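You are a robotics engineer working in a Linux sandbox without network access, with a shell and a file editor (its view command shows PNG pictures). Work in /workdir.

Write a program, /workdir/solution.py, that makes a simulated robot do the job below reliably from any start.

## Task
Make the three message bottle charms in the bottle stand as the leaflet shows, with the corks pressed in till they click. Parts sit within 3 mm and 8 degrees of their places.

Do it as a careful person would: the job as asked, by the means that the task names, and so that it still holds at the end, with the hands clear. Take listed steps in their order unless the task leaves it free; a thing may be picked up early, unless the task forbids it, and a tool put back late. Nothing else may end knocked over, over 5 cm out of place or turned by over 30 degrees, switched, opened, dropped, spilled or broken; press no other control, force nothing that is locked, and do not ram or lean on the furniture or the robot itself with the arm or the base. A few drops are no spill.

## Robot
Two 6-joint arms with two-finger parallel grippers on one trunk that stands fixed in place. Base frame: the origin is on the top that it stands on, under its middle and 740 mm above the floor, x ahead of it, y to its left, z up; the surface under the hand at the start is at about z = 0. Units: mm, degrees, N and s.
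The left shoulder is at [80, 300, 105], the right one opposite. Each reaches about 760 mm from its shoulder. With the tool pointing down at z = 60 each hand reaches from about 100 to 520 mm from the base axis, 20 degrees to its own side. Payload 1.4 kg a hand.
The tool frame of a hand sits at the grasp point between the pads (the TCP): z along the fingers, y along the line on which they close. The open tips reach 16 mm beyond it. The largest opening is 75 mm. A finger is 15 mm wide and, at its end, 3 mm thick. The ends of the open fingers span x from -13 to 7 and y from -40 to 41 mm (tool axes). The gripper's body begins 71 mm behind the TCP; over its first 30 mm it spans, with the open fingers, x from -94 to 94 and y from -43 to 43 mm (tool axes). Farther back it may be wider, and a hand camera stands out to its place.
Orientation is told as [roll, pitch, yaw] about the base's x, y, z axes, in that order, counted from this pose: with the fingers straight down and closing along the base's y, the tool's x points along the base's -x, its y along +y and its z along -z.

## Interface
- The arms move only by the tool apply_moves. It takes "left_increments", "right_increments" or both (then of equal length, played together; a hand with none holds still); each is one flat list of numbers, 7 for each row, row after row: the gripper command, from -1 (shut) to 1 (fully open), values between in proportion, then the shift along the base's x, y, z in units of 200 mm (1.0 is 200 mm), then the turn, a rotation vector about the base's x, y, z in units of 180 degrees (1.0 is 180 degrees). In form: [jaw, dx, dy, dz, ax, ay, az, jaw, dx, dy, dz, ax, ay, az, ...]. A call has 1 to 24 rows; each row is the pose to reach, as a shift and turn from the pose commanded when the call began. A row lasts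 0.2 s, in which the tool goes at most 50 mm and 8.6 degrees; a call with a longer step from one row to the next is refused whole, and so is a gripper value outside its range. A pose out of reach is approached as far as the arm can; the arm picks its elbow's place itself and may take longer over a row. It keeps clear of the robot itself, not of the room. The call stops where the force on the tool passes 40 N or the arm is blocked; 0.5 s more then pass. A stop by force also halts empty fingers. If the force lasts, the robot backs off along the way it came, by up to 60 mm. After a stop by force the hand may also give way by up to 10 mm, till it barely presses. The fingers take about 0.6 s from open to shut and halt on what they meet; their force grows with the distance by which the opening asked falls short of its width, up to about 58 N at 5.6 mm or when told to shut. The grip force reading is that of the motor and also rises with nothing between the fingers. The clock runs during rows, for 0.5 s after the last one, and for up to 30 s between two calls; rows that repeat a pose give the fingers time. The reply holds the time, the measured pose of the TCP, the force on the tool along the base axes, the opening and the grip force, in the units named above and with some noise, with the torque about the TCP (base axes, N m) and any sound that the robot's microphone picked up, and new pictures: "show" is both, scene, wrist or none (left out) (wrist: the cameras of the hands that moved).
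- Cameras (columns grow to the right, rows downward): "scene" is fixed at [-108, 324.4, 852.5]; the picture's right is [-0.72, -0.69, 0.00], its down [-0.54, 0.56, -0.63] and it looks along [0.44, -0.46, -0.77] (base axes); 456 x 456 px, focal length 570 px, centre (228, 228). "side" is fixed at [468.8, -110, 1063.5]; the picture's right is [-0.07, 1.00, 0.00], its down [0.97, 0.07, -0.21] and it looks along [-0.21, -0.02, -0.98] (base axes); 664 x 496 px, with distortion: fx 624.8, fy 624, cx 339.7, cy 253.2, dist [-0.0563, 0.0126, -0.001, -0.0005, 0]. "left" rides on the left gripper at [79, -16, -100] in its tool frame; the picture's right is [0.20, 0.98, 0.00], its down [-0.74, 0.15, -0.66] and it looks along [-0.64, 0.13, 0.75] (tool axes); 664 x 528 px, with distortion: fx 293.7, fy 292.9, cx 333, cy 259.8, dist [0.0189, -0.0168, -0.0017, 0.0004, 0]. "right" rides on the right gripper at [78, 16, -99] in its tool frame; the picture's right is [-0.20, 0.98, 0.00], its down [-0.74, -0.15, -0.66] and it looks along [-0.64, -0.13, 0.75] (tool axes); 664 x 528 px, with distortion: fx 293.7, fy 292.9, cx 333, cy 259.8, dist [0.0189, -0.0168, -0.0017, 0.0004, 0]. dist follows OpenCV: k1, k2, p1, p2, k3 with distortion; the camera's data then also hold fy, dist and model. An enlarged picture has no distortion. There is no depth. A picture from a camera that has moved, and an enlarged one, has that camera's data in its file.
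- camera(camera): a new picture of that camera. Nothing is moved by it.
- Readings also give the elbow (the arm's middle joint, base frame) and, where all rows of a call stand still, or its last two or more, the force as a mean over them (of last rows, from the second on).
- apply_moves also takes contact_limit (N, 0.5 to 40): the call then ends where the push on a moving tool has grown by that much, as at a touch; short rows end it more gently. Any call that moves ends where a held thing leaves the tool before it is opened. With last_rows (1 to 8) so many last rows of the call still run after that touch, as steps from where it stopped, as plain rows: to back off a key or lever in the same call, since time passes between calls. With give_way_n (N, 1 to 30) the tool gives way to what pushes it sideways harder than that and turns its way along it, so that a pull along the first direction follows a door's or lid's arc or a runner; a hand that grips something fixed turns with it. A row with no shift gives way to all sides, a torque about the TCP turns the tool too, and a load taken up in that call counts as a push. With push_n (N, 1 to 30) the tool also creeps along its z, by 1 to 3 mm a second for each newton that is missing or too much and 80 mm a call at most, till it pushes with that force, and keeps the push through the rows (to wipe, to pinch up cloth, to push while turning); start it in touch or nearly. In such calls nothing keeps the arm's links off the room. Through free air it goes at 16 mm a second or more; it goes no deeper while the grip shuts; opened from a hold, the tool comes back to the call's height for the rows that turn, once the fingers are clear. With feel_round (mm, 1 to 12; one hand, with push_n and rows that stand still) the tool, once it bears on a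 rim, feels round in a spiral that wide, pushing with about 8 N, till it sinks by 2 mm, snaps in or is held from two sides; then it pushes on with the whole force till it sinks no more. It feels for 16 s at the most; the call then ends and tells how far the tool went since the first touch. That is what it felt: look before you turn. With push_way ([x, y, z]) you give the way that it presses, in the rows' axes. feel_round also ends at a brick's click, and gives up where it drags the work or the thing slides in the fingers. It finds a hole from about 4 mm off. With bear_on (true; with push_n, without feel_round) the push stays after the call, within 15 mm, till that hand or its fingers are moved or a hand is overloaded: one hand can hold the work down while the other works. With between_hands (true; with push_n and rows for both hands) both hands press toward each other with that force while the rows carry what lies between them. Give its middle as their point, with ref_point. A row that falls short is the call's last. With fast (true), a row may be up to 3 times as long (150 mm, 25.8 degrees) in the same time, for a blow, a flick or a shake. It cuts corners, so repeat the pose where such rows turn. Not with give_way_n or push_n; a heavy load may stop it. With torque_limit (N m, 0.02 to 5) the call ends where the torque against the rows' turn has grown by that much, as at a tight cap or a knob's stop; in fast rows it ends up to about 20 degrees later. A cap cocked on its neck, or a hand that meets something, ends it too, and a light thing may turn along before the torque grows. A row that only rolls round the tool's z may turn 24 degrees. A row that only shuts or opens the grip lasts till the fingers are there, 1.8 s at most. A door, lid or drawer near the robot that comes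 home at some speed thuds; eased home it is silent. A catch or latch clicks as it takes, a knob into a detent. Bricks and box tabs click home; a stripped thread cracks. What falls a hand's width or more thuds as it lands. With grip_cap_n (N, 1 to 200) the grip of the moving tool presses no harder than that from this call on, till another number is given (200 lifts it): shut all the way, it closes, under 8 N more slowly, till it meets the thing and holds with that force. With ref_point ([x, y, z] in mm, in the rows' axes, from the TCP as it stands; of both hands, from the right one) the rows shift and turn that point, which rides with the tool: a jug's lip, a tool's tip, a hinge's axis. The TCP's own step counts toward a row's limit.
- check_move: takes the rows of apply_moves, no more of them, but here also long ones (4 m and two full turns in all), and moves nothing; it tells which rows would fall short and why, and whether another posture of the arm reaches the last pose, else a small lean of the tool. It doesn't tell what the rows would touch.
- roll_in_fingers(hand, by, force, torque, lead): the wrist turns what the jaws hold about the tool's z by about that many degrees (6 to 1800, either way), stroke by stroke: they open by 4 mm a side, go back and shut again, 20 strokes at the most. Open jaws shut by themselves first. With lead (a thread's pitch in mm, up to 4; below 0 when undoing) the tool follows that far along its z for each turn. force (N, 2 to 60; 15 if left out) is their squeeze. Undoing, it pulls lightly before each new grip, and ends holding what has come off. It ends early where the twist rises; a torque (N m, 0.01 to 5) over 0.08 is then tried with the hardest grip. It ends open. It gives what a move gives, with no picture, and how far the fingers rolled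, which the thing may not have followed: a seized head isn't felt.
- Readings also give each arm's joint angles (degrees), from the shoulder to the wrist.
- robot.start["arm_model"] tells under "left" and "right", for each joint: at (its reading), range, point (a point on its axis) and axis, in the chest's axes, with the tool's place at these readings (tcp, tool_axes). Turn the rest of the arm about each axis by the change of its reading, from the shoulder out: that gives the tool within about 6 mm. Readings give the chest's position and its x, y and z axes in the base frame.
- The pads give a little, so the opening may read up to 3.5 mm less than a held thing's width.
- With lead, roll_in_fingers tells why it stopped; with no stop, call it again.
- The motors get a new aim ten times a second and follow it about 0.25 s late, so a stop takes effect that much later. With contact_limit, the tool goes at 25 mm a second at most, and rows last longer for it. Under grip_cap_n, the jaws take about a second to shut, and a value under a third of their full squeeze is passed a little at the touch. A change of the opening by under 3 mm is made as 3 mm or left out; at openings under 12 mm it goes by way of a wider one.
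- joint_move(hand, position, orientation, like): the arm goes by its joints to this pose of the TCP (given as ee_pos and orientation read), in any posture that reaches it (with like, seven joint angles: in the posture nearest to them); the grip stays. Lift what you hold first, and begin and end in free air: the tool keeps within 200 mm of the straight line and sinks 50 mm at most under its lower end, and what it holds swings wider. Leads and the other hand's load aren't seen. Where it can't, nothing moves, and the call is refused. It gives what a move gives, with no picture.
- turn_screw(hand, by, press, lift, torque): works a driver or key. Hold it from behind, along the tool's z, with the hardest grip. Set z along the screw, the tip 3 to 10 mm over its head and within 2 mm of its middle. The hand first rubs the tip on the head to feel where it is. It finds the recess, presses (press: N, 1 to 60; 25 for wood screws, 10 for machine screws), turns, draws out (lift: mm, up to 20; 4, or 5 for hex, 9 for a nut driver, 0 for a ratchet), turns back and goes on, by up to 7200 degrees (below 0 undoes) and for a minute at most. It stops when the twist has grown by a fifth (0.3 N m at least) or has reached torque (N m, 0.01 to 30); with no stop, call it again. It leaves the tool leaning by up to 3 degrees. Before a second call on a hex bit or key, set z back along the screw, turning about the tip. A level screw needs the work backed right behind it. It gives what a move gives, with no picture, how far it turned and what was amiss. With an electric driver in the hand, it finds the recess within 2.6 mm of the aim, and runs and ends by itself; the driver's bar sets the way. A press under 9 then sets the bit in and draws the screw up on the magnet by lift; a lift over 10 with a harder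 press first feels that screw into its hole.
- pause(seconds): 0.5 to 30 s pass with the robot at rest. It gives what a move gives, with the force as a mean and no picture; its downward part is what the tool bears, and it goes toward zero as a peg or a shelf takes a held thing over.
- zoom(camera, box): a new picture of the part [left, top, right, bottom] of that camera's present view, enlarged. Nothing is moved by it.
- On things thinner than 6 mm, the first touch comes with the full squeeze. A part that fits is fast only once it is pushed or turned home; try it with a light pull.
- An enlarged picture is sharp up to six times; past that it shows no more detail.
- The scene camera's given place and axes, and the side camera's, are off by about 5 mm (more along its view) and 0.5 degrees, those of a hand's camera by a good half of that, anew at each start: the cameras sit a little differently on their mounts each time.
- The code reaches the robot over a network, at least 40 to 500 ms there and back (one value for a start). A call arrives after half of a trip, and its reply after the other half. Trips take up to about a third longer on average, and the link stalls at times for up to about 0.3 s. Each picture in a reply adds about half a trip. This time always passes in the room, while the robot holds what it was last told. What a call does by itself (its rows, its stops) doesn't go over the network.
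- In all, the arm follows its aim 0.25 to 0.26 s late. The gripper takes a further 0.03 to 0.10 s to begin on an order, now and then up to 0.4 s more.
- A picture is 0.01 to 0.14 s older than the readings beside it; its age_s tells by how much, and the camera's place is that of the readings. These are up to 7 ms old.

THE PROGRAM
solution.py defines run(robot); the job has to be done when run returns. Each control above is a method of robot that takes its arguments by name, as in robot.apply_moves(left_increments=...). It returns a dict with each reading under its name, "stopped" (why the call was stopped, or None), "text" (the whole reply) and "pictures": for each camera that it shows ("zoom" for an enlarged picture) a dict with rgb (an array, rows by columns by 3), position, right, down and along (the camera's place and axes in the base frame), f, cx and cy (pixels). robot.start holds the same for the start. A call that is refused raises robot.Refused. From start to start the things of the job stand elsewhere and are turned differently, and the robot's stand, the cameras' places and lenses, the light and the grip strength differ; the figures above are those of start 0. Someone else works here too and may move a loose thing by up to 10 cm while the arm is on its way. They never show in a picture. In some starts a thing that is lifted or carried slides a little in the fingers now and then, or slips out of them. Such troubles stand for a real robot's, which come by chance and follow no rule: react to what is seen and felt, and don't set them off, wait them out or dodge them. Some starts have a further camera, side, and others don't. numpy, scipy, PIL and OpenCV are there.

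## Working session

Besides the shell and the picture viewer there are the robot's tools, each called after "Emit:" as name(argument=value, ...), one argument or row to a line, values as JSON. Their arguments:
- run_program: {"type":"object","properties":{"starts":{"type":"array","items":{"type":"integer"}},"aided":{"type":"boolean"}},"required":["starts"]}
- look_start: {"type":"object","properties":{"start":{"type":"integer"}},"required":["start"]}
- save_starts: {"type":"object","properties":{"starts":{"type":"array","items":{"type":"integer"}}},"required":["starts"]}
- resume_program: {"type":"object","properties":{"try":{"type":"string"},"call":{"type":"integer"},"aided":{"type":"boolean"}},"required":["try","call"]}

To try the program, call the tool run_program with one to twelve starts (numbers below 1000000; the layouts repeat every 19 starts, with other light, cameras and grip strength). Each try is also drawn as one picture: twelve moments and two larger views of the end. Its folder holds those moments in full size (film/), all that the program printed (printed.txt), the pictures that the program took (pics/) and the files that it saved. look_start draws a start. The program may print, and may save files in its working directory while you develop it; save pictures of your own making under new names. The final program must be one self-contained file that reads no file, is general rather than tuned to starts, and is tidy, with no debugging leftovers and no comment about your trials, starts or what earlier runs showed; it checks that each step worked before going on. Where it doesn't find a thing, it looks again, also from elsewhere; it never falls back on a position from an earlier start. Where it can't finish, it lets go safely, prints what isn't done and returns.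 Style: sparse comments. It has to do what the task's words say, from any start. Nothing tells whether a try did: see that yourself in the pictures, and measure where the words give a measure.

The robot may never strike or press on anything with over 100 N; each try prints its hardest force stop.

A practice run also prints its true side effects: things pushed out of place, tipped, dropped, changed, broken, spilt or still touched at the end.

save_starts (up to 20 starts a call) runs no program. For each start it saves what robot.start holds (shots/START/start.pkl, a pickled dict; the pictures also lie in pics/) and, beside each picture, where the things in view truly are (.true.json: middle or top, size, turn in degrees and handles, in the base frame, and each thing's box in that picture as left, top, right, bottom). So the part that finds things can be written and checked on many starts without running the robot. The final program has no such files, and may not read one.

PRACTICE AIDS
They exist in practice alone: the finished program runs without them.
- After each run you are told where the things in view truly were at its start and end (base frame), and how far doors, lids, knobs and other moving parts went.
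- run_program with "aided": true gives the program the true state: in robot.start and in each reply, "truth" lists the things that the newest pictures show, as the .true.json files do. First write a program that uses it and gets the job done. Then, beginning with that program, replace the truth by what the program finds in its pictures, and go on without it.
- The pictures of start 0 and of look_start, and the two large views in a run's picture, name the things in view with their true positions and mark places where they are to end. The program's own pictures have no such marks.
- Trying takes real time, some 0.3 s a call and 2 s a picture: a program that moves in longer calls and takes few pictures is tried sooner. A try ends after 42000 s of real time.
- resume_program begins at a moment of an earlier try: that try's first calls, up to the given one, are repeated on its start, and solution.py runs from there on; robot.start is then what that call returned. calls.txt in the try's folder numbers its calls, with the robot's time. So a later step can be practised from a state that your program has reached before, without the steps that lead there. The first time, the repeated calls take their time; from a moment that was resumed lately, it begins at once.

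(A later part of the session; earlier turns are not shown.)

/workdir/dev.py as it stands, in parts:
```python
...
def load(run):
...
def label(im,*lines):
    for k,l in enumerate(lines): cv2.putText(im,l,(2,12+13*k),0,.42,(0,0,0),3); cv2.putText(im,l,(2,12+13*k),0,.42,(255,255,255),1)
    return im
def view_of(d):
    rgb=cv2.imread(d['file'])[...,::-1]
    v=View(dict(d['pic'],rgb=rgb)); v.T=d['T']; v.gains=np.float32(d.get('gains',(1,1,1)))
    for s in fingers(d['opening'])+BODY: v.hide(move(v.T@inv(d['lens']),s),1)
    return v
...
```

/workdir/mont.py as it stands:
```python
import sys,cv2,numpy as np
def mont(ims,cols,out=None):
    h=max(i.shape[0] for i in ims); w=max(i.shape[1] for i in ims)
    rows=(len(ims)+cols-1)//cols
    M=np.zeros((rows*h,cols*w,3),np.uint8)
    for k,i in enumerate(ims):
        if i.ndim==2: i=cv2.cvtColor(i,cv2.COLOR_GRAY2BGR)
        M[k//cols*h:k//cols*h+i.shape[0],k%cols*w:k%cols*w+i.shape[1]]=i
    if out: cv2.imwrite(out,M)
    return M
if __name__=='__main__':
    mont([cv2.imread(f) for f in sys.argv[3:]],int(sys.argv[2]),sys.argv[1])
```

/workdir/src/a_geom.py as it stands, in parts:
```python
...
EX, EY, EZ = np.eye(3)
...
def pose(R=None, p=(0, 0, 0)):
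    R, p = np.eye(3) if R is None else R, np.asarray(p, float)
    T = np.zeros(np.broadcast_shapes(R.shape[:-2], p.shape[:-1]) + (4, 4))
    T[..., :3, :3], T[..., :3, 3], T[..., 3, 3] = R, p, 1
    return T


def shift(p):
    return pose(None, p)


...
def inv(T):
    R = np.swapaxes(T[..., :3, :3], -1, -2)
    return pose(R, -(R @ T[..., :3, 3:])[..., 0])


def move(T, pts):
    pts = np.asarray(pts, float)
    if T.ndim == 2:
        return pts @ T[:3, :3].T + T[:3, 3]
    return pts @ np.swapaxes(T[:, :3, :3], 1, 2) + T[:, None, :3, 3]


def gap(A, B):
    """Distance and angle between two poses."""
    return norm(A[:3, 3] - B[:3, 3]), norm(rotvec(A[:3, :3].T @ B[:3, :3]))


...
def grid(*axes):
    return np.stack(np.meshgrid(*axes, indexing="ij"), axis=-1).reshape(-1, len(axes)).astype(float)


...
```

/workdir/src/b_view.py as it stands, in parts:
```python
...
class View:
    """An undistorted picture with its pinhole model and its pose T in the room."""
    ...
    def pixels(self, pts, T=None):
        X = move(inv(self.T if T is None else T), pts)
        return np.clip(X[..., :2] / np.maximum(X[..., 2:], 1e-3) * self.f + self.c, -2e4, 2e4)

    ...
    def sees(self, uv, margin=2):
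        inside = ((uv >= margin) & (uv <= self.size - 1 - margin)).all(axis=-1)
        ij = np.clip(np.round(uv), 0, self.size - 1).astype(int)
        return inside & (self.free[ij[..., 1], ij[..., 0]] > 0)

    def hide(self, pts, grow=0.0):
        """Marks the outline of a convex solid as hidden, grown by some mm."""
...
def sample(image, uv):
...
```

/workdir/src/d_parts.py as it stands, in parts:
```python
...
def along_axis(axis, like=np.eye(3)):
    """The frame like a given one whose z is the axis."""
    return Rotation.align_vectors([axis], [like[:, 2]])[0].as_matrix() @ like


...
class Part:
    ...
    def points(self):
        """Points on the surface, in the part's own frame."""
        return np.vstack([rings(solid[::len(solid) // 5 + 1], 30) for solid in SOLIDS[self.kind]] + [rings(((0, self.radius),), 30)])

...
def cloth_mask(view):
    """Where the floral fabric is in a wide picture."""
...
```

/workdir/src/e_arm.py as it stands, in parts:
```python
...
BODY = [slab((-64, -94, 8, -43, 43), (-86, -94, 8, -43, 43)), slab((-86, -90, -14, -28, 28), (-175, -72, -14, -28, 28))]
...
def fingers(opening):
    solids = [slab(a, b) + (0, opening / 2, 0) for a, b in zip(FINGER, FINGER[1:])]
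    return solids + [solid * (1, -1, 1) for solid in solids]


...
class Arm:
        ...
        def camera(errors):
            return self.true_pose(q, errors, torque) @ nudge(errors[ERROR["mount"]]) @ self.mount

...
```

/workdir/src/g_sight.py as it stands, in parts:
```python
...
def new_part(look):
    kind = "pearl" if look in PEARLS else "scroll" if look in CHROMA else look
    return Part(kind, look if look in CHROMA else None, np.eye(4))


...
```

```bash
cd /workdir; grep -E "PINCH|jaw (0|16)|PLAN" runs/024_start51/log.txt | cut -c1-260
```

```text
[200 15s] PLAN bottle [381. 181.  10.] [-0.02  1.    0.01] right relay cost 148 at [-14.9   0.   26.9] lean 132 open 33.5 fab 10 5s
[210 36s]   jaw 0 {'rows': 5, 'grip_cap_n': 35} 19.3 32.5
[212 44s] PINCH narrow side -20 tcp [384.2 160.4  21.9] [ 0. -0. -1.] x [-0.02  1.   -0.  ] moved [1. 0. 1. 4.] [0. 1. 1.] [[307.0, -187.0, 10.0], [382.0, 181.0, 41.0], [216.0, -247.0, 41.0]]
[226 75s]   jaw 0 {'rows': 5, 'grip_cap_n': 35} 19.3 34.5
[228 80s] PINCH narrow side -12 tcp [384.5 168.6  22. ] [ 0. -0. -1.] x [-0.02  1.   -0.  ] moved [0. 0. 1. 1.] [0. 0. 0.] [[307.0, -187.0, 10.0], [381.0, 183.0, 41.0], [216.0, -247.0, 41.0]]
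[243 110s]   jaw 16 {'rows': 5, 'grip_cap_n': 200} 19.3 23.7
[245 114s] PINCH plan, opening 16 tcp [383.5 149.9  17.7] [ 0.03  0.68 -0.73] x [ 0.05 -0.73 -0.68] moved [0. 0. 0. 1.] [-1.  0.  0.] [[307.0, -187.0, 10.0], [382.0, 181.0, 39.0], [216.0, -247.0, 41.0]]
[259 142s]   jaw 0 {'rows': 5, 'grip_cap_n': 35} 19.3 33.3
[261 147s] PINCH plan, shut tcp [383.6 150.9  19. ] [ 0.03  0.68 -0.73] x [ 0.05 -0.73 -0.68] moved [0. 0. 1. 1.] [0. 0. 0.] [[307.0, -187.0, 10.0], [381.0, 182.0, 38.0], [216.0, -247.0, 41.0]]
```

```bash
cd /workdir; grep -E "look" runs/024_start51/log.txt | cut -c1-60 | tr '\n' ' '; python3 - <<'E'
from dev import *
V=load('024_start51'); ims=[]
for k in range(2,10):
    im=cv2.imread(V[k]['file'])[100:340,200:480]
    ims.append(label(cv2.resize(im,None,fx=1.4,fy=1.4,interpolation=cv2.INTER_CUBIC),f"v{k} n{V[k]['n']} {V[k]['hand']}"))
mont(ims,4,'v/a.png')
E
```

```text
[199 6s] look v0 left [-18.  19.  -5.  79. -11. -97.] [] inn [204 23s] look v2 left [-29.  22.   2.  65.   0.  56.] ['bo' [212 44s] look v3 left [-30.  22.   4.  62.   0.  56.] ['bo' [220 64s] look v4 left [-29.  21.   3.  65.   0.  57.] ['bo' [228 80s] look v5 left [-29.  21.   5.  62.   0.  57.] ['bo' [237 102s] look v6 right [ 50.  40. -20.  33. -25. -33.] []  [245 114s] look v7 right [ 50.  41. -18.  31. -25. -33.] []  [253 131s] look v8 right [ 50.  41. -20.  32. -25. -33.] []  [261 147s] look v9 right [ 50.  41. -17.  30. -25. -33.] []  
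```

View /workdir/v/a.png

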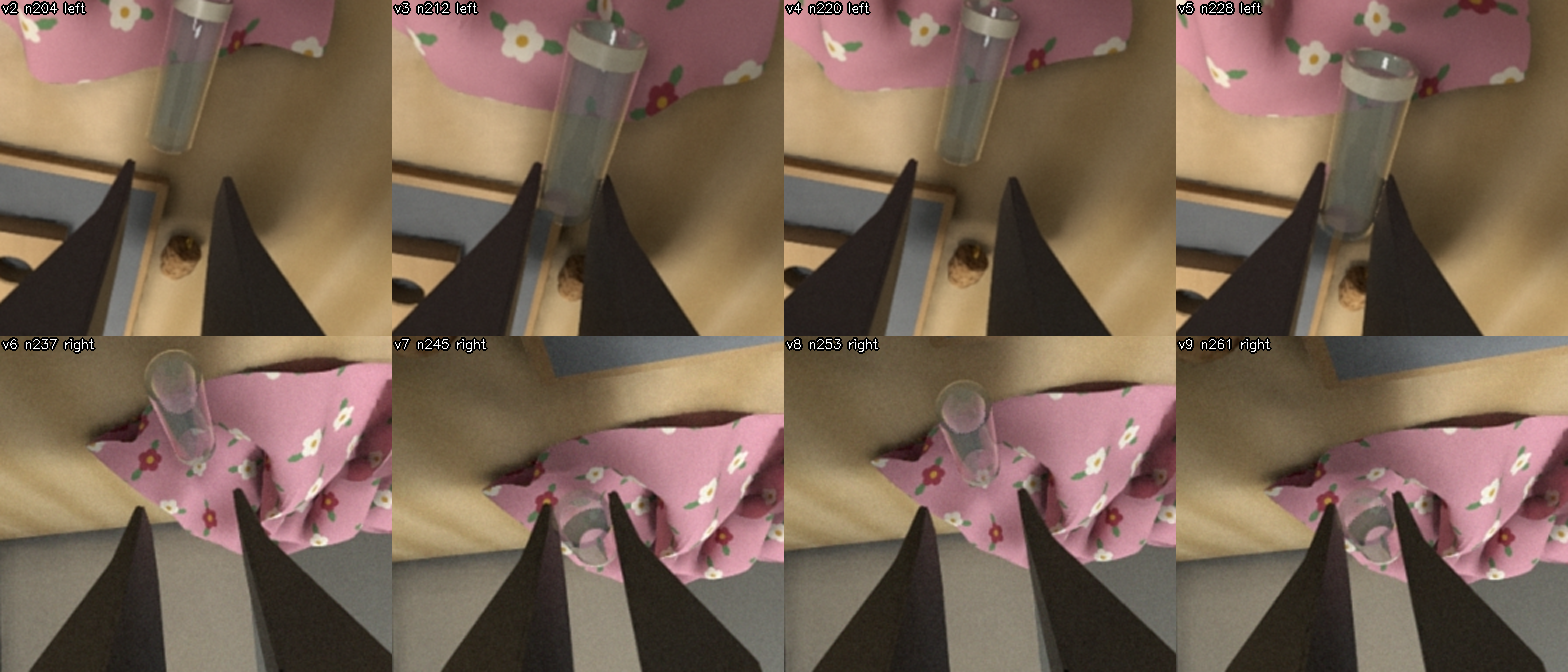

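```bash
cd /workdir; sed -n 205,216p runs/020_start51/calls.txt | cut -c1-260; cat > solution.py <<'E'
def run(robot):
    for cam in ('right','scene','left'):
        r=robot.camera(camera=cam)
        t=r['truth']
        if isinstance(t, dict): t = t.get('things') or sum([v.get('things', v) if isinstance(v, dict) else v for v in t.values()], [])
        print(cam,[(x['centre'],x['own_corners'],x['top_z']) for x in t if 'fabric' in x['name']], r['right_ee_pos'])
E
```

```text
205 349.4 s zoom
206 351.2 s apply_moves
207 352.6 s apply_moves
208 353.9 s apply_moves
209 355.0 s apply_moves
210 357.2 s apply_moves
211 359.1 s apply_moves
212 378.4 s apply_moves
213 378.6 s camera
214 379.1 s zoom
215 381.6 s apply_moves
216 382.9 s apply_moves
```

Emit:
resume_program(
  try="020_start51",
  call=211,
  aided=true,
)

```text
start 51: the program crashed; ended at 360 s after 1 calls; force stops 0; side effects: vial is still touched; picture: runs/025_start51/film.png
truly, at the start (base frame, mm): charm bottle middle [420.0, -13.0, 10.0], turned 89.0 degrees; pink glass pearl middle [223.0, -369.0, 7.0], turned -2.0 degrees; blue paper scroll middle [271.0, -566.0, 23.0], turned 58.0 degrees; charm bottle middle [382.0, 181.0, 10.0], turned 179.0 degrees; yellow glass pearl middle [288.0, -461.0, 15.0], turned 153.0 degrees; green paper scroll middle [225.0, -415.0, 23.0], turned 165.0 degrees; charm bottle middle [262.0, 120.0, 37.0], turned -113.0 degrees; teal glass pearl middle [240.0, -571.0, 15.0], turned -61.0 degrees; red paper scroll middle [237.0, -494.0, 23.0], turned -18.0 degrees; cork stopper middle [402.0, 86.0, 10.0], turned -101.0 degrees; cork stopper middle [466.0, -57.0, 10.0], turned 8.0 degrees; cork stopper middle [209.0, 125.0, 18.0], turned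 39.0 degrees; bottle charm leaflet middle [521.0, -321.0, 133.0], turned -91.0 degrees; floral fabric middle [288.0, 280.0, 22.0], its own corners [[221.0, 370.0, 6.0], [161.0, 274.0, 0.0], [300.0, 191.0, 23.0], [410.0, 196.0, 1.0]], 23% lying open; bottle stand middle [217.0, -247.0, 11.0], turned -90.0 degrees; purple paper scroll middle [317.0, -527.0, 23.0], turned -90.0 degrees
truly, at the end (base frame, mm): charm bottle middle [307.0, -187.0, 10.0], turned 28.0 degrees; pink glass pearl middle [223.0, -369.0, 7.0], turned -2.0 degrees; blue paper scroll middle [271.0, -566.0, 23.0], turned 58.0 degrees; charm bottle middle [379.0, 177.0, 44.0], turned 180.0 degrees; yellow glass pearl middle [288.0, -461.0, 15.0], turned 153.0 degrees; green paper scroll middle [225.0, -415.0, 23.0], turned 165.0 degrees; charm bottle middle [216.0, -247.0, 41.0], turned 159.0 degrees; teal glass pearl middle [240.0, -571.0, 15.0], turned -61.0 degrees; red paper scroll middle [237.0, -494.0, 23.0], turned -18.0 degrees; cork stopper middle [402.0, 86.0, 10.0], turned -101.0 degrees; cork stopper middle [466.0, -57.0, 10.0], turned 8.0 degrees; cork stopper middle [209.0, 125.0, 18.0], turned 39.0 degrees; floral fabric middle [287.0, 281.0, 24.0], its own corners [[220.0, 370.0, 5.0], [161.0, 274.0, 0.0], [302.0, 194.0, 24.0], [409.0, 195.0, 1.0]], 23% lying open; bottle board middle [257.0, 8.0, 10.0], turned -90.0 degrees; bottle stand middle [217.0, -247.0, 11.0], turned -90.0 degrees
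Traceback (most recent call last):
  File "solution.py", line 6, in run
    print(cam,[(x['centre'],x['own_corners'],x['top_z']) for x in t if 'fabric' in x['name']], r['right_ee_pos'])
                                                                                               ~^^^^^^^^^^^^^^^^
KeyError: 'right_ee_pos'
```

```bash
cd /workdir; ls runs/025_start51/pics; python3 - <<'E'
from dev import *
import glob
f=sorted(glob.glob('runs/025_start51/pics/*right.png'))[-1]
V=load('020_start51'); ks=[k for k,v in enumerate(V) if 200<=v['n']<=214]
print([(k,V[k]['n'],V[k]['tag']) for k in ks])
ims=[cv2.resize(cv2.imread(x)[100:340,200:480],None,fx=2,fy=2,interpolation=cv2.INTER_CUBIC) for x in [V[k]['file'] for k in ks if V[k]['tag']=='wide'][:1]+[f]+[V[k]['file'] for k in ks if V[k]['tag']=='wide'][-1:]]
mont(ims,3,'v/a.png')
E
```

```text
250_right.json
250_right.png
[(82, 200, 'zoom'), (83, 204, 'wide'), (84, 205, 'zoom'), (85, 213, 'wide'), (86, 214, 'zoom')]
```

View /workdir/v/a.png

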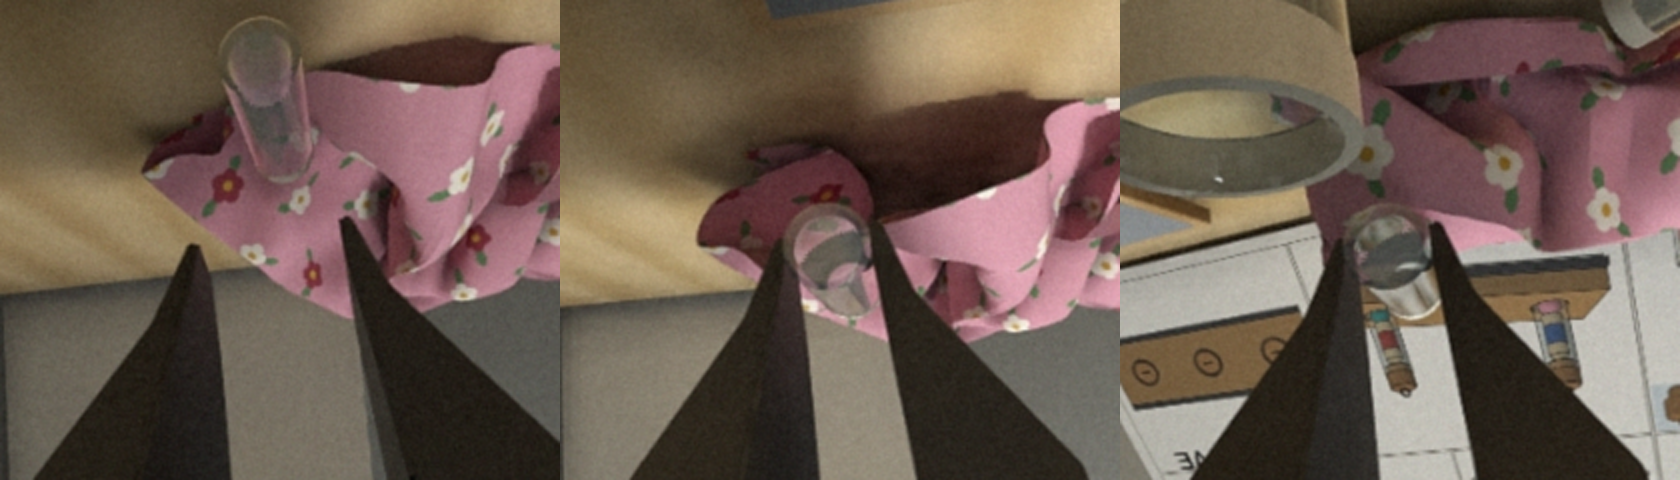

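```bash
cd /workdir; cat t46.py; cat dev.py | head -60; grep -n "def cloth_mask" -A16 src/d_parts.py; cat src/b_view.py | sed -n 1,93p
```

```text
from dev import *
for run,snap,at in (('020_start51','s196',(381,182,10)),('020_start52','s176',(351,134,10))):
    cell=restore('runs/'+run,snap); part=min(cell.parts,key=lambda p:norm(p.place-at)); cell.tried=[]
    t=time.time(); p=cell.plan(part,0); r=cell.drawing(part); print(part.place,p.cost,p.pick.fabric,r and (r[0].hand,r[1].cost,r[1].tool[:3,2:].T,r[2]),time.time()-t)
    part.T=shift(r[2])@part.T; p=cell.plan(part,0); print(' then',p.arm.hand,p.cost,p.pick.fabric)
# loads the library part of the program and a run's saved views
import pickle,glob,json,os,sys,time
import numpy as np,cv2
from mont import mont
for f in sorted(glob.glob('/workdir/src/[a-w]_*.py')): exec(compile(open(f).read(),f,'exec'))
np.set_printoptions(precision=2,suppress=True,linewidth=200)
def load(run):
    V=pickle.load(open(f'/workdir/runs/{run}/views.pkl','rb'))
    files=[f for f in sorted(glob.glob(f'/workdir/runs/{run}/pics/*.png')) if not os.path.basename(f).startswith('000')]
    if not glob.glob(f'/workdir/runs/{run}/pics/000*'): files=files[1:]
    for k,d in enumerate(V):
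        d['file']=files[d.get('k',k)]
    if 'gains' not in V[0]:
        for hand in ('left','right'):
            g=tint(V,hand)
            for d in V:
                if d['hand']==hand: d['gains']=g
    return V
def tint(V,hand):
    out=[]
    for d in V:
        if d['hand']==hand and d['tag']=='wide' and len(out)<1000:
            v=view_of(d)
            for n,P in d['places'].items():
                if n!='stand':
                    uv=v.pixels(move(P,grid(np.arange(-100,100,10),[-110,-90,0,10,110],[8]))); c=sample(v.rgb,uv)[v.sees(uv)]
                    out+=list(c[:,1:2]/c)
    return np.median(out,0)
def draw(v,part,T,size=200,half=None):
    half=half or part.reach+6
    p=Patch(v,T[:3,3],half,size/2/half); im=bgr(p); im=np.clip(im*(130/max(np.median(im),40)),0,255).astype(np.uint8)
    own,uv,n,w=part_edges(p,T,part.kind)
    for a in uv: cv2.circle(im,tuple(np.round(a*8).astype(int).tolist()),5,(0,0,255),-1,cv2.LINE_AA,3)
    return im[:size,:size].copy()
def label(im,*lines):
    for k,l in enumerate(lines): cv2.putText(im,l,(2,12+13*k),0,.42,(0,0,0),3); cv2.putText(im,l,(2,12+13*k),0,.42,(255,255,255),1)
    return im
def view_of(d):
    rgb=cv2.imread(d['file'])[...,::-1]
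    v=View(dict(d['pic'],rgb=rgb)); v.T=d['T']; v.gains=np.float32(d.get('gains',(1,1,1)))
    for s in fingers(d['opening'])+BODY: v.hide(move(v.T@inv(d['lens']),s),1)
    return v
def bgr(v): return np.clip(v.rgb[...,::-1],0,255).astype(np.uint8).copy()
def hull(im,v,pts,col,sc=1):
    uv=(v.pixels(pts)+0.5)*sc-0.5
    cv2.polylines(im,[cv2.convexHull(np.round(uv*8).astype(np.int32))],True,col,1,cv2.LINE_AA,3)
exec(open('/workdir/src/x_restore.py').read())
420:def cloth_mask(view):
421-    """Where the floral fabric is in a wide picture."""
422-    pink = (likeness(shades(view.rgb, view.gains, "pink"), "pink") > 0.5).astype(np.uint8) * view.free
423-    count, labels, stats, centres = cv2.connectedComponentsWithStats(pink)
424-    per_pixel = (view.eye[2] / view.f) ** 2
425-    mask = np.isin(labels, [k for k in range(1, count) if stats[k, 4] * per_pixel > 700]).astype(np.uint8)
426-    return cv2.morphologyEx(mask, cv2.MORPH_CLOSE, cv2.getStructuringElement(cv2.MORPH_ELLIPSE, (13, 13)))
427-
428-
429-class Cloth:
430-    """The space that the fabric may fill: what no picture has shown to be free of it."""
431-    LOW, STEP, SIZE = np.array([100.0, -750.0, 3.0]), 6.0, (100, 210, 13)
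432-
433-    def __init__(self):
434-        self.cells = self.LOW + self.STEP * grid(*map(np.arange, self.SIZE))
435-        self.pro, self.con, self.field = np.zeros(len(self.cells)), np.zeros(len(self.cells)), None
436-


# ---------------------------------------------------------------- pictures

class View:
    """An undistorted picture with its pinhole model and its pose T in the room."""

    def __init__(self, pic):
        rgb = np.ascontiguousarray(pic["rgb"])
        self.f = float(pic["f"])
        self.c = np.array([pic["cx"], pic["cy"]]) - 0.5
        self.size = np.array(rgb.shape[1::-1])
        if pic.get("dist") is not None:
            K = np.array([[self.f, 0, self.c[0]], [0, pic.get("fy", self.f), self.c[1]], [0, 0, 1]])
            even = K.copy()
            even[1, 1] = self.f
            maps = cv2.initUndistortRectifyMap(K, np.asarray(pic["dist"], float), None, even, rgb.shape[1::-1], cv2.CV_32FC1)
            rgb = cv2.remap(rgb, *maps, cv2.INTER_CUBIC, borderMode=cv2.BORDER_REPLICATE)
        self.rgb = cv2.GaussianBlur(rgb.astype(np.float32), (0, 0), 0.7)
        axes = np.array([pic["right"], pic["down"], pic["along"]], float).T
        self.told = self.T = pose(Rotation.from_matrix(axes).as_matrix(), pic["position"])
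        self.free = np.ones(rgb.shape[:2], np.uint8)
        self.gains = np.ones(3, np.float32)

    @property
    def eye(self):
        return self.T[:3, 3]

    def pixels(self, pts, T=None):
        X = move(inv(self.T if T is None else T), pts)
        return np.clip(X[..., :2] / np.maximum(X[..., 2:], 1e-3) * self.f + self.c, -2e4, 2e4)

    def rays(self, uv):
        d = (np.asarray(uv, float) - self.c) / self.f
        return unit(np.concatenate([d, np.ones_like(d[..., :1])], axis=-1) @ self.T[:3, :3].T)

    def on_plane(self, uv, z):
        d = self.rays(uv)
        return self.eye + d * ((z - self.eye[2]) / np.minimum(d[..., 2:], -1e-3))

    def sees(self, uv, margin=2):
        inside = ((uv >= margin) & (uv <= self.size - 1 - margin)).all(axis=-1)
        ij = np.clip(np.round(uv), 0, self.size - 1).astype(int)
        return inside & (self.free[ij[..., 1], ij[..., 0]] > 0)

    def hide(self, pts, grow=0.0):
        """Marks the outline of a convex solid as hidden, grown by some mm."""
        X = move(inv(self.T), pts)
        X = X[X[:, 2] > 8]
        if len(X) > 2:
            uv = X[:, :2] / X[:, 2:] * self.f + self.c
            uv = (uv[:, None] + bearing(np.arange(0, 360, 45))[:, :2] * (grow * self.f / X[:, 2])[:, None, None])
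            cv2.fillConvexPoly(self.free, cv2.convexHull(np.round(uv).astype(np.int32).reshape(-1, 2)), 0)

    def from_above(self, low, high, step, z):
        """The picture laid on a level plane: colours, where they count, and the places."""
        xs, ys = np.meshgrid(np.arange(low[0], high[0], step), np.arange(low[1], high[1], step))
        pts = np.dstack([xs, ys, np.full(xs.shape, float(z))])
        uv = self.pixels(pts)
        blur = 0.4 * step * self.f / (self.eye[2] - z)
        image = cv2.GaussianBlur(self.rgb, (0, 0), blur) if blur > 0.8 else self.rgb
        return sample(image, uv), self.sees(uv) & (unit(pts - self.eye)[..., 2] < -0.4), pts


def sample(image, uv):
    uv = np.asarray(uv, np.float32)
    if not uv.size:
        return np.zeros(uv.shape[:-1] + image.shape[2:], np.float32)
    table = uv.reshape(-1, uv.shape[-2], 2)
    out = [cv2.remap(image, part[..., 0], part[..., 1], cv2.INTER_LINEAR, borderMode=cv2.BORDER_REPLICATE)
           for part in np.array_split(table, len(table) // 30000 + 1)]
    return np.concatenate(out).reshape(uv.shape[:-1] + image.shape[2:])


def blueness(rgb):
    return np.log((rgb[..., 2] + 8) / (rgb[..., 0] + 8))


def peak(rows, steps):
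    """Place and height of each row's maximum, to a fraction of a step."""
    k = rows.argmax(1)
    inner = (k > 0) & (k < rows.shape[1] - 1)
    k = np.clip(k, 1, rows.shape[1] - 2)
    a, b, c = (rows[np.arange(len(k)), k + d] for d in (-1, 0, 1))
    fraction = np.clip(0.5 * (a - c) / np.minimum(a - 2 * b + c, -1e-6), -1, 1)
    return steps[k] + fraction * (steps[1] - steps[0]), b * inner


def image_normals(view, pts, along, out, T=None):
    uv = view.pixels(pts, T)
    t = view.pixels(pts + 0.2 * along, T) - uv
    n = unit(np.stack([-t[:, 1], t[:, 0]], axis=1))
    return uv, n * np.where(((view.pixels(pts + 0.2 * out, T) - uv) * n).sum(1) < 0, -1, 1)[:, None]
```

```bash
cd /workdir; cat src/g_sight.py
```

```text
# ---------------------------------------------------------------- keeping track of parts

COUNTS = {"bottle": 3, "cork": 3, **{colour: 1 for colour in CHROMA}}
LEVELS = (STAND_TOP, 20.0, 18.0, FELT_Z, 0.0)
FLOORS = (STAND_FLOOR, BOARD[2])


def new_part(look):
    kind = "pearl" if look in PEARLS else "scroll" if look in CHROMA else look
    return Part(kind, look if look in CHROMA else None, np.eye(4))


def off_ray(view, point, other):
    """Distance of a point from the line of sight to another."""
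    return norm(np.cross(unit(other - view.eye), point - view.eye))


class Watch(Cell):
    """Finds the loose parts and keeps their poses up to date."""

    def __init__(self, robot):
        super().__init__(robot)
        self.rejected, self.last_seen, self.installed = [], {}, {}

    def missing(self):
        return [look for look, count in COUNTS.items() if sum(part.look == look for part in self.parts) < count]

    def look(self, arm):
        """A wide picture; the parts, and the pictures of them, keep their places beside the nearest fixture."""
        before = self.estimate.places()
        view = super().look(arm)
        for part in self.parts:
            name = "stand" if part.home is not None else min(before, key=lambda name: norm(part.place - before[name][:3, 3]))
            change = self.estimate.place(name) @ inv(before[name])
            if part.home is not None or norm(move(change, part.place) - part.place) < 12:
                part.T = change @ part.T
                if part.view is not None:
                    part.view.T = change @ part.view.T
        return view

    @staticmethod
    def zoom(arm, wide, *balls):
        """An enlarged picture that holds some balls, each given as (middle, radius)."""
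        ring = bearing(np.arange(0, 360, 30.0))
        return arm.enlarge(wide, np.vstack([point + half * ring @ along_axis(point - wide.eye).T for point, half in balls]))

    def resting(self, part, view, point, axis, along=0.0):
        """The pose of a part that rests on something, with one point of its axis in the line of sight to a point."""
        ray = unit(point - view.eye)
        for level in LEVELS:
            place = view.eye + ray * (level + part.depth(axis) + along * axis[2] - view.eye[2]) / ray[2] - along * axis
            if self.ground(place) > level - 0.6:
                break
        return pose(along_axis(axis), place)

    def holes(self):
        """The mouth, radius and floor height of every hole."""
        return [(move(place, (x, y, top)), radius, STAND_FLOOR if name == "stand" else BOARD[2])
                for name, place in self.estimate.places().items() for y, _, _, top, xs, radius in RACKS[name] for x in xs]

    def seat(self, part):
        """Uses that a part stands or lies on a level face, where its fitted pose agrees with that."""
        def impose(k, error, doubt):
            gain = part.P @ k / (k @ part.P @ k + doubt ** 2)
            part.T, part.P = shifted(part.T, gain * error), part.P - np.outer(gain, k @ part.P)

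        ends = self.ground(move(part.T, np.outer([-0.7, 0, 0.7], EZ * part.reach)))
        if abs(part.axis[2]) > 0.993:
            for k in (0, 1):
                impose(np.eye(6)[3 + k], np.degrees(np.cross(part.axis, EZ * np.sign(part.axis[2]))[k]), 0.05)
        elif abs(part.axis[2]) < 0.09 and np.ptp(ends) < 1:
            impose(np.r_[0, 0, 0, unit(np.cross(EZ, part.axis))], np.degrees(part.axis[2]), 0.3)
        pts = move(part.T, part.points())
        low = pts[pts[:, 2] < pts[:, 2].min() + 1.0].mean(0)
        low[2] = part.place[2] - part.depth(part.axis)
        doubt = part.P[:3, 2] / (part.P[2, 2] + 0.25 ** 2)
        errors = [level - low[2] for level in {*LEVELS, *FLOORS, *self.supports(part, low)}
                  if np.isclose(self.supports(part, low + doubt * (level - low[2])), level).any()]
        error = min(errors, key=abs, default=-99)
        if -1.5 - 3 * math.sqrt(part.P[2, 2]) < error < 1.5 + 5 * math.sqrt(part.P[2, 2]):
            impose(np.eye(6)[2], error, 0.25)

    def supports(self, part, low):
        """The heights that a part's lowest point may have at some place."""
        heights = list(self.ground(low + grid([-3, 3], [-3, 3], [0])))
        for mouth, radius, floor in self.holes():
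            if norm((low - mouth)[:2]) < 6 and part.axis[2] > 0.99:
                heights += [floor] if radius > part.radius else [mouth[2] - 8] * (part.kind == "cork")
        return heights

    def identify(self, arm, wide, look, point, direction):
        """Takes an enlarged picture of a spotted place; gives the part that is there, if any."""
        part = new_part(look)
        if direction is EZ:
            poses = [self.resting(part, wide, point, EZ, 29.0)]
        else:
            across = None if direction is None else np.cross(direction, point - wide.eye)
            poses = [self.resting(part, wide, point, axis) for axis in part.axes(across)]
        reach = 18 if part.kind == "bottle" and direction is not EZ else 8
        scores, places = part.slide(wide, poses, reach)
        if scores.max() < 0.25:
            return None
        view = self.zoom(arm, wide, (places[scores.argmax()], part.reach + 18))
        quality, part.T, part.P = part.locate(view, poses, reach, spread(5, 8))
        if not part.plausible(view, part.T, quality) or any(other.distance(part.place) < 0 for other in self.parts):
            return None
        part.score, part.view = quality, view
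        self.seat(part)
        return part

    def scan(self, arm, wide, middle, half):
        """Adds the parts that a wide picture shows round a point and that are not known yet."""
        self.cloth.carve(wide)
        holes = [mouth for mouth, _, _ in self.holes()]
        for strength, look, point, direction in spot(wide, COUNTS, middle, half):
            wanted = look in self.missing()
            known = [part for part in self.parts if part.look == look or part.home is not None or not wanted]
            line = point + unit(wide.eye - point) * np.arange(-25, 90, 4.0)[:, None]
            if (any(part.distance(line).min() < 5 for part in known) or self.behind_leaflet(point) > 3
                    or (look == "cork" and min(off_ray(wide, hole, point) for hole in holes) < 9)
                    or (not wanted and strength < (0.62 if look == "cork" else 0.48))
                    or sum(look == name and norm(point - at) < 12 for name, at in self.rejected) >= (3 if wanted else 1)):
                continue
            part = self.identify(arm, wide, look, point, direction)
            if part is None:
                self.rejected.append((look, point))
            else:
                self.parts.append(part)

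    def survey(self, wanted, near=None):
        """Looks over the table, beginning near a point, till the wanted parts are found."""
        stand = self.estimate.place("stand")
        stops = [("right", (300, 40)), ("right", (120, 100)), ("right", (-100, 100)), ("left", (-200, 60)), ("left", (-380, 130)),
                 ("right", (420, 120)), ("right", (380, -40)), ("right", (150, -60)), ("right", (0, 170)), ("right", (-120, -60)),
                 ("left", (-380, -30)), ("left", (-250, 200))]
        stops = [(self.arms[hand], move(stand, (*at, 0))) for hand, at in stops]
        if near is not None:
            stops = [(self.nearest_arm(near), near * (1, 1, 0))] + sorted(stops, key=lambda stop: norm(stop[1] - near))
        for k, (arm, target) in enumerate(stops * 2):
            if not set(wanted) & set(self.missing()) and (near is not None or k >= 5):
                return
            wide = self.look_at(arm, target, 330 if k < len(stops) else 270, slant=30 if k < len(stops) else 12)
            if wide is not None:
                self.scan(arm, wide, wide.eye, 420)

    def nearest_arm(self, point):
        return min(self.arms.values(), key=lambda arm: norm(point - arm.base[:3, 3]) + 60 * arm.side)

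    def inspect(self, part):
        """Fits a part afresh in a close picture, together with its last one; forgets it if it isn't there."""
        across = None if part.view is None else part.place - part.view.eye
        for slant in (28, 42, 12):
            for arm in (self.nearest_arm(part.place), self.other(self.nearest_arm(part.place))):
                wide = self.look_at(arm, part.place, 200, slant=slant, across=across)
                if wide is not None:
                    break
            else:
                continue
            view = self.zoom(arm, wide, (part.place, part.reach + 16))
            axes = part.axes()
            if part.kind == "bottle":
                axes = axes[(np.abs(axes @ part.axis) > 0.92) | (axes[:, 2] == 1)]
            poses = [part.T] + [pose(along_axis(axis, part.T[:3, :3]), part.place) for axis in axes]
            quality, T, P = part.locate(view, poses, 9, spread(5, 8), part.view)
            if part.plausible(view, T, quality):
                part.T, part.P, part.score, part.view, part.sure = T, P, quality, view, True
                self.seat(part)
                twins = [other for other in self.parts if other is not part and other.distance(part.place) < 0]
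                if any(other.home is not None for other in twins):
                    break
                self.parts = [other for other in self.parts if other not in twins]
                self.scan(arm, wide, part.place, 130)
                return True
            if quality < 0.35 and slant != 28:
                break
        self.forget(part)
        return False

    def weed(self):
        """Where more parts of a sort are known than there are, takes a closer look at the least clear ones."""
        for look, count in COUNTS.items():
            for _ in range(4):
                alike = [part for part in self.parts if part.look == look]
                doubtful = [part for part in alike if not part.sure and part.home is None]
                if len(alike) > count and doubtful:
                    self.inspect(min(doubtful, key=lambda part: part.score))

    def forget(self, part):
        self.parts = [other for other in self.parts if other is not part]
        self.rejected, self.last_seen[part.look] = [], part.place

    def follow_up(self, part, view, reach=5):
        """Corrects a part's pose by one more picture; tells whether it is still there."""
        start = pose(part.T[:3, :3], part.slide(view, [part.T], reach)[1][0])
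        share, T, P = part.fit(view, part.T, part.P + spread(0.8, 1.0), start)
        quality = (share + part.agreement(view, T)) / 2
        if quality < 0.4:
            return False
        part.T, part.P, part.view = T, P, view
        return True

    def gauge(self, arm, view):
        """Measures how the held part sits between the fingers: as it was taken, unless it has clearly slid."""
        part, tool = arm.held, view.T @ inv(arm.lens)
        pad, axes, part.shaded = shift((0, 0, 10)), np.kron(np.eye(2), tool[:3, :3]), True
        turns = [0] if part.kind == "pearl" else [0, *np.arange(-90, -1, 6.0), *np.arange(6, 91, 6.0)]
        poses = [tool @ pad @ pose(turn(EY, a)) @ inv(pad) @ arm.taken for a in turns]
        scores, places = part.slide(view, poses, 9)
        likely = dict.fromkeys([0, *np.argsort(0.002 * np.abs(turns) - part.evidence(view, poses, scores))[:3]])
        fits = []
        for slid, k in [(False, 0)] + [(True, k) for k in likely]:
            start = pose(poses[k][:3, :3], places[k]) if slid else poses[0]
            mm = max(0.7, norm(start[:3, 3] - poses[k][:3, 3]))
            pitch = 3.0 if k or part.kind == "bottle" else 0.2
            share, T, _ = part.fit(view, poses[k], axes @ spread((mm, 0.6, mm), (0.6, pitch, 0.6)) @ axes.T, start)
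            quality = (share + part.agreement(view, T)) / 2
            toll = 0.03 * slid + 0.04 * (k > 0) + 0.0015 * angle(T[:3, 2], poses[0][:3, 2])
            fits.append((part.evidence(view, [T], [quality])[0] - toll, quality, slid, T))
        part.shaded = False
        _, quality, slid, T = max(fits, key=lambda fit: fit[0])
        if quality < 0.3:
            raise Trouble(f"the {part} does not show in the fingers")
        part.T, arm.grasp = T, inv(tool) @ T
        if slid:
            arm.taken = arm.grasp
        return quality
```

```bash
cd /workdir; cp -r src bak/c8a; cat > t47.py <<'E'
from dev import *
def stirred(before, after, middle):
    masks, valid = [], True
    for view in (before, after):
        uv = view.pixels(middle * (1, 1, 0) + grid(*[np.arange(-90, 91, 1.5)] * 2, [12]))
        masks.append(sample(cloth_mask(view), uv[None])[0] > 0); valid = valid & view.sees(uv)
    change = ((masks[0] != masks[1]) & valid).reshape(121, 121).astype(np.uint8)
    im=np.dstack([m.reshape(121,121)*valid.reshape(121,121)*200 for m in masks]+[~valid.reshape(121,121)*100]).astype(np.uint8)
    return cv2.morphologyEx(change, cv2.MORPH_OPEN, np.ones((4, 4))).sum() * 1.5 ** 2, change.sum()*2.25, im
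part=new_part('bottle'); part.T=pose(along_axis(EY),(381,182,10))
V=load('020_start51'); a=view_of(V[83])
pic=json.load(open('runs/025_start51/pics/250_right.json')); pic['rgb']=cv2.imread('runs/025_start51/pics/250_right.png')[...,::-1]
b=View(pic); b.T=a.T@inv(a.told)@b.told; b.gains=a.gains
for s in fingers(19.3)+BODY: b.hide(move(b.T@inv(V[83]['lens']),s),1)
pairs=[(a,b,42)]
V=load('024_start51'); pairs+=[(view_of(V[k]),view_of(V[k+1]),31) for k in (2,4,6,8)]
ims=[]
for a,b,h in pairs:
    a.hide(move(part.T,part.points()),3); b.hide(move(shift(EZ*h)@part.T,part.points()),3)
    x,y,im=stirred(a,b,part.place); print(x,y,gap(a.T,b.T)); ims.append(cv2.resize(im,None,fx=2.5,fy=2.5,interpolation=0))
mont(ims,5,'v/a.png')
E
python3 t47.py
```

```text
5874.75 6084.0 (np.float64(11.819475453673904), np.float64(1.0664298389547453))
1091.25 1874.25 (np.float64(13.237125346128163), np.float64(0.8033790782384627))
0.0 393.75 (np.float64(12.609222633890031), np.float64(0.13243556754508276))
0.0 537.75 (np.float64(16.931856696167316), np.float64(0.749138380794344))
0.0 535.5 (np.float64(10.925222316175827), np.float64(0.07904504304735038))
```

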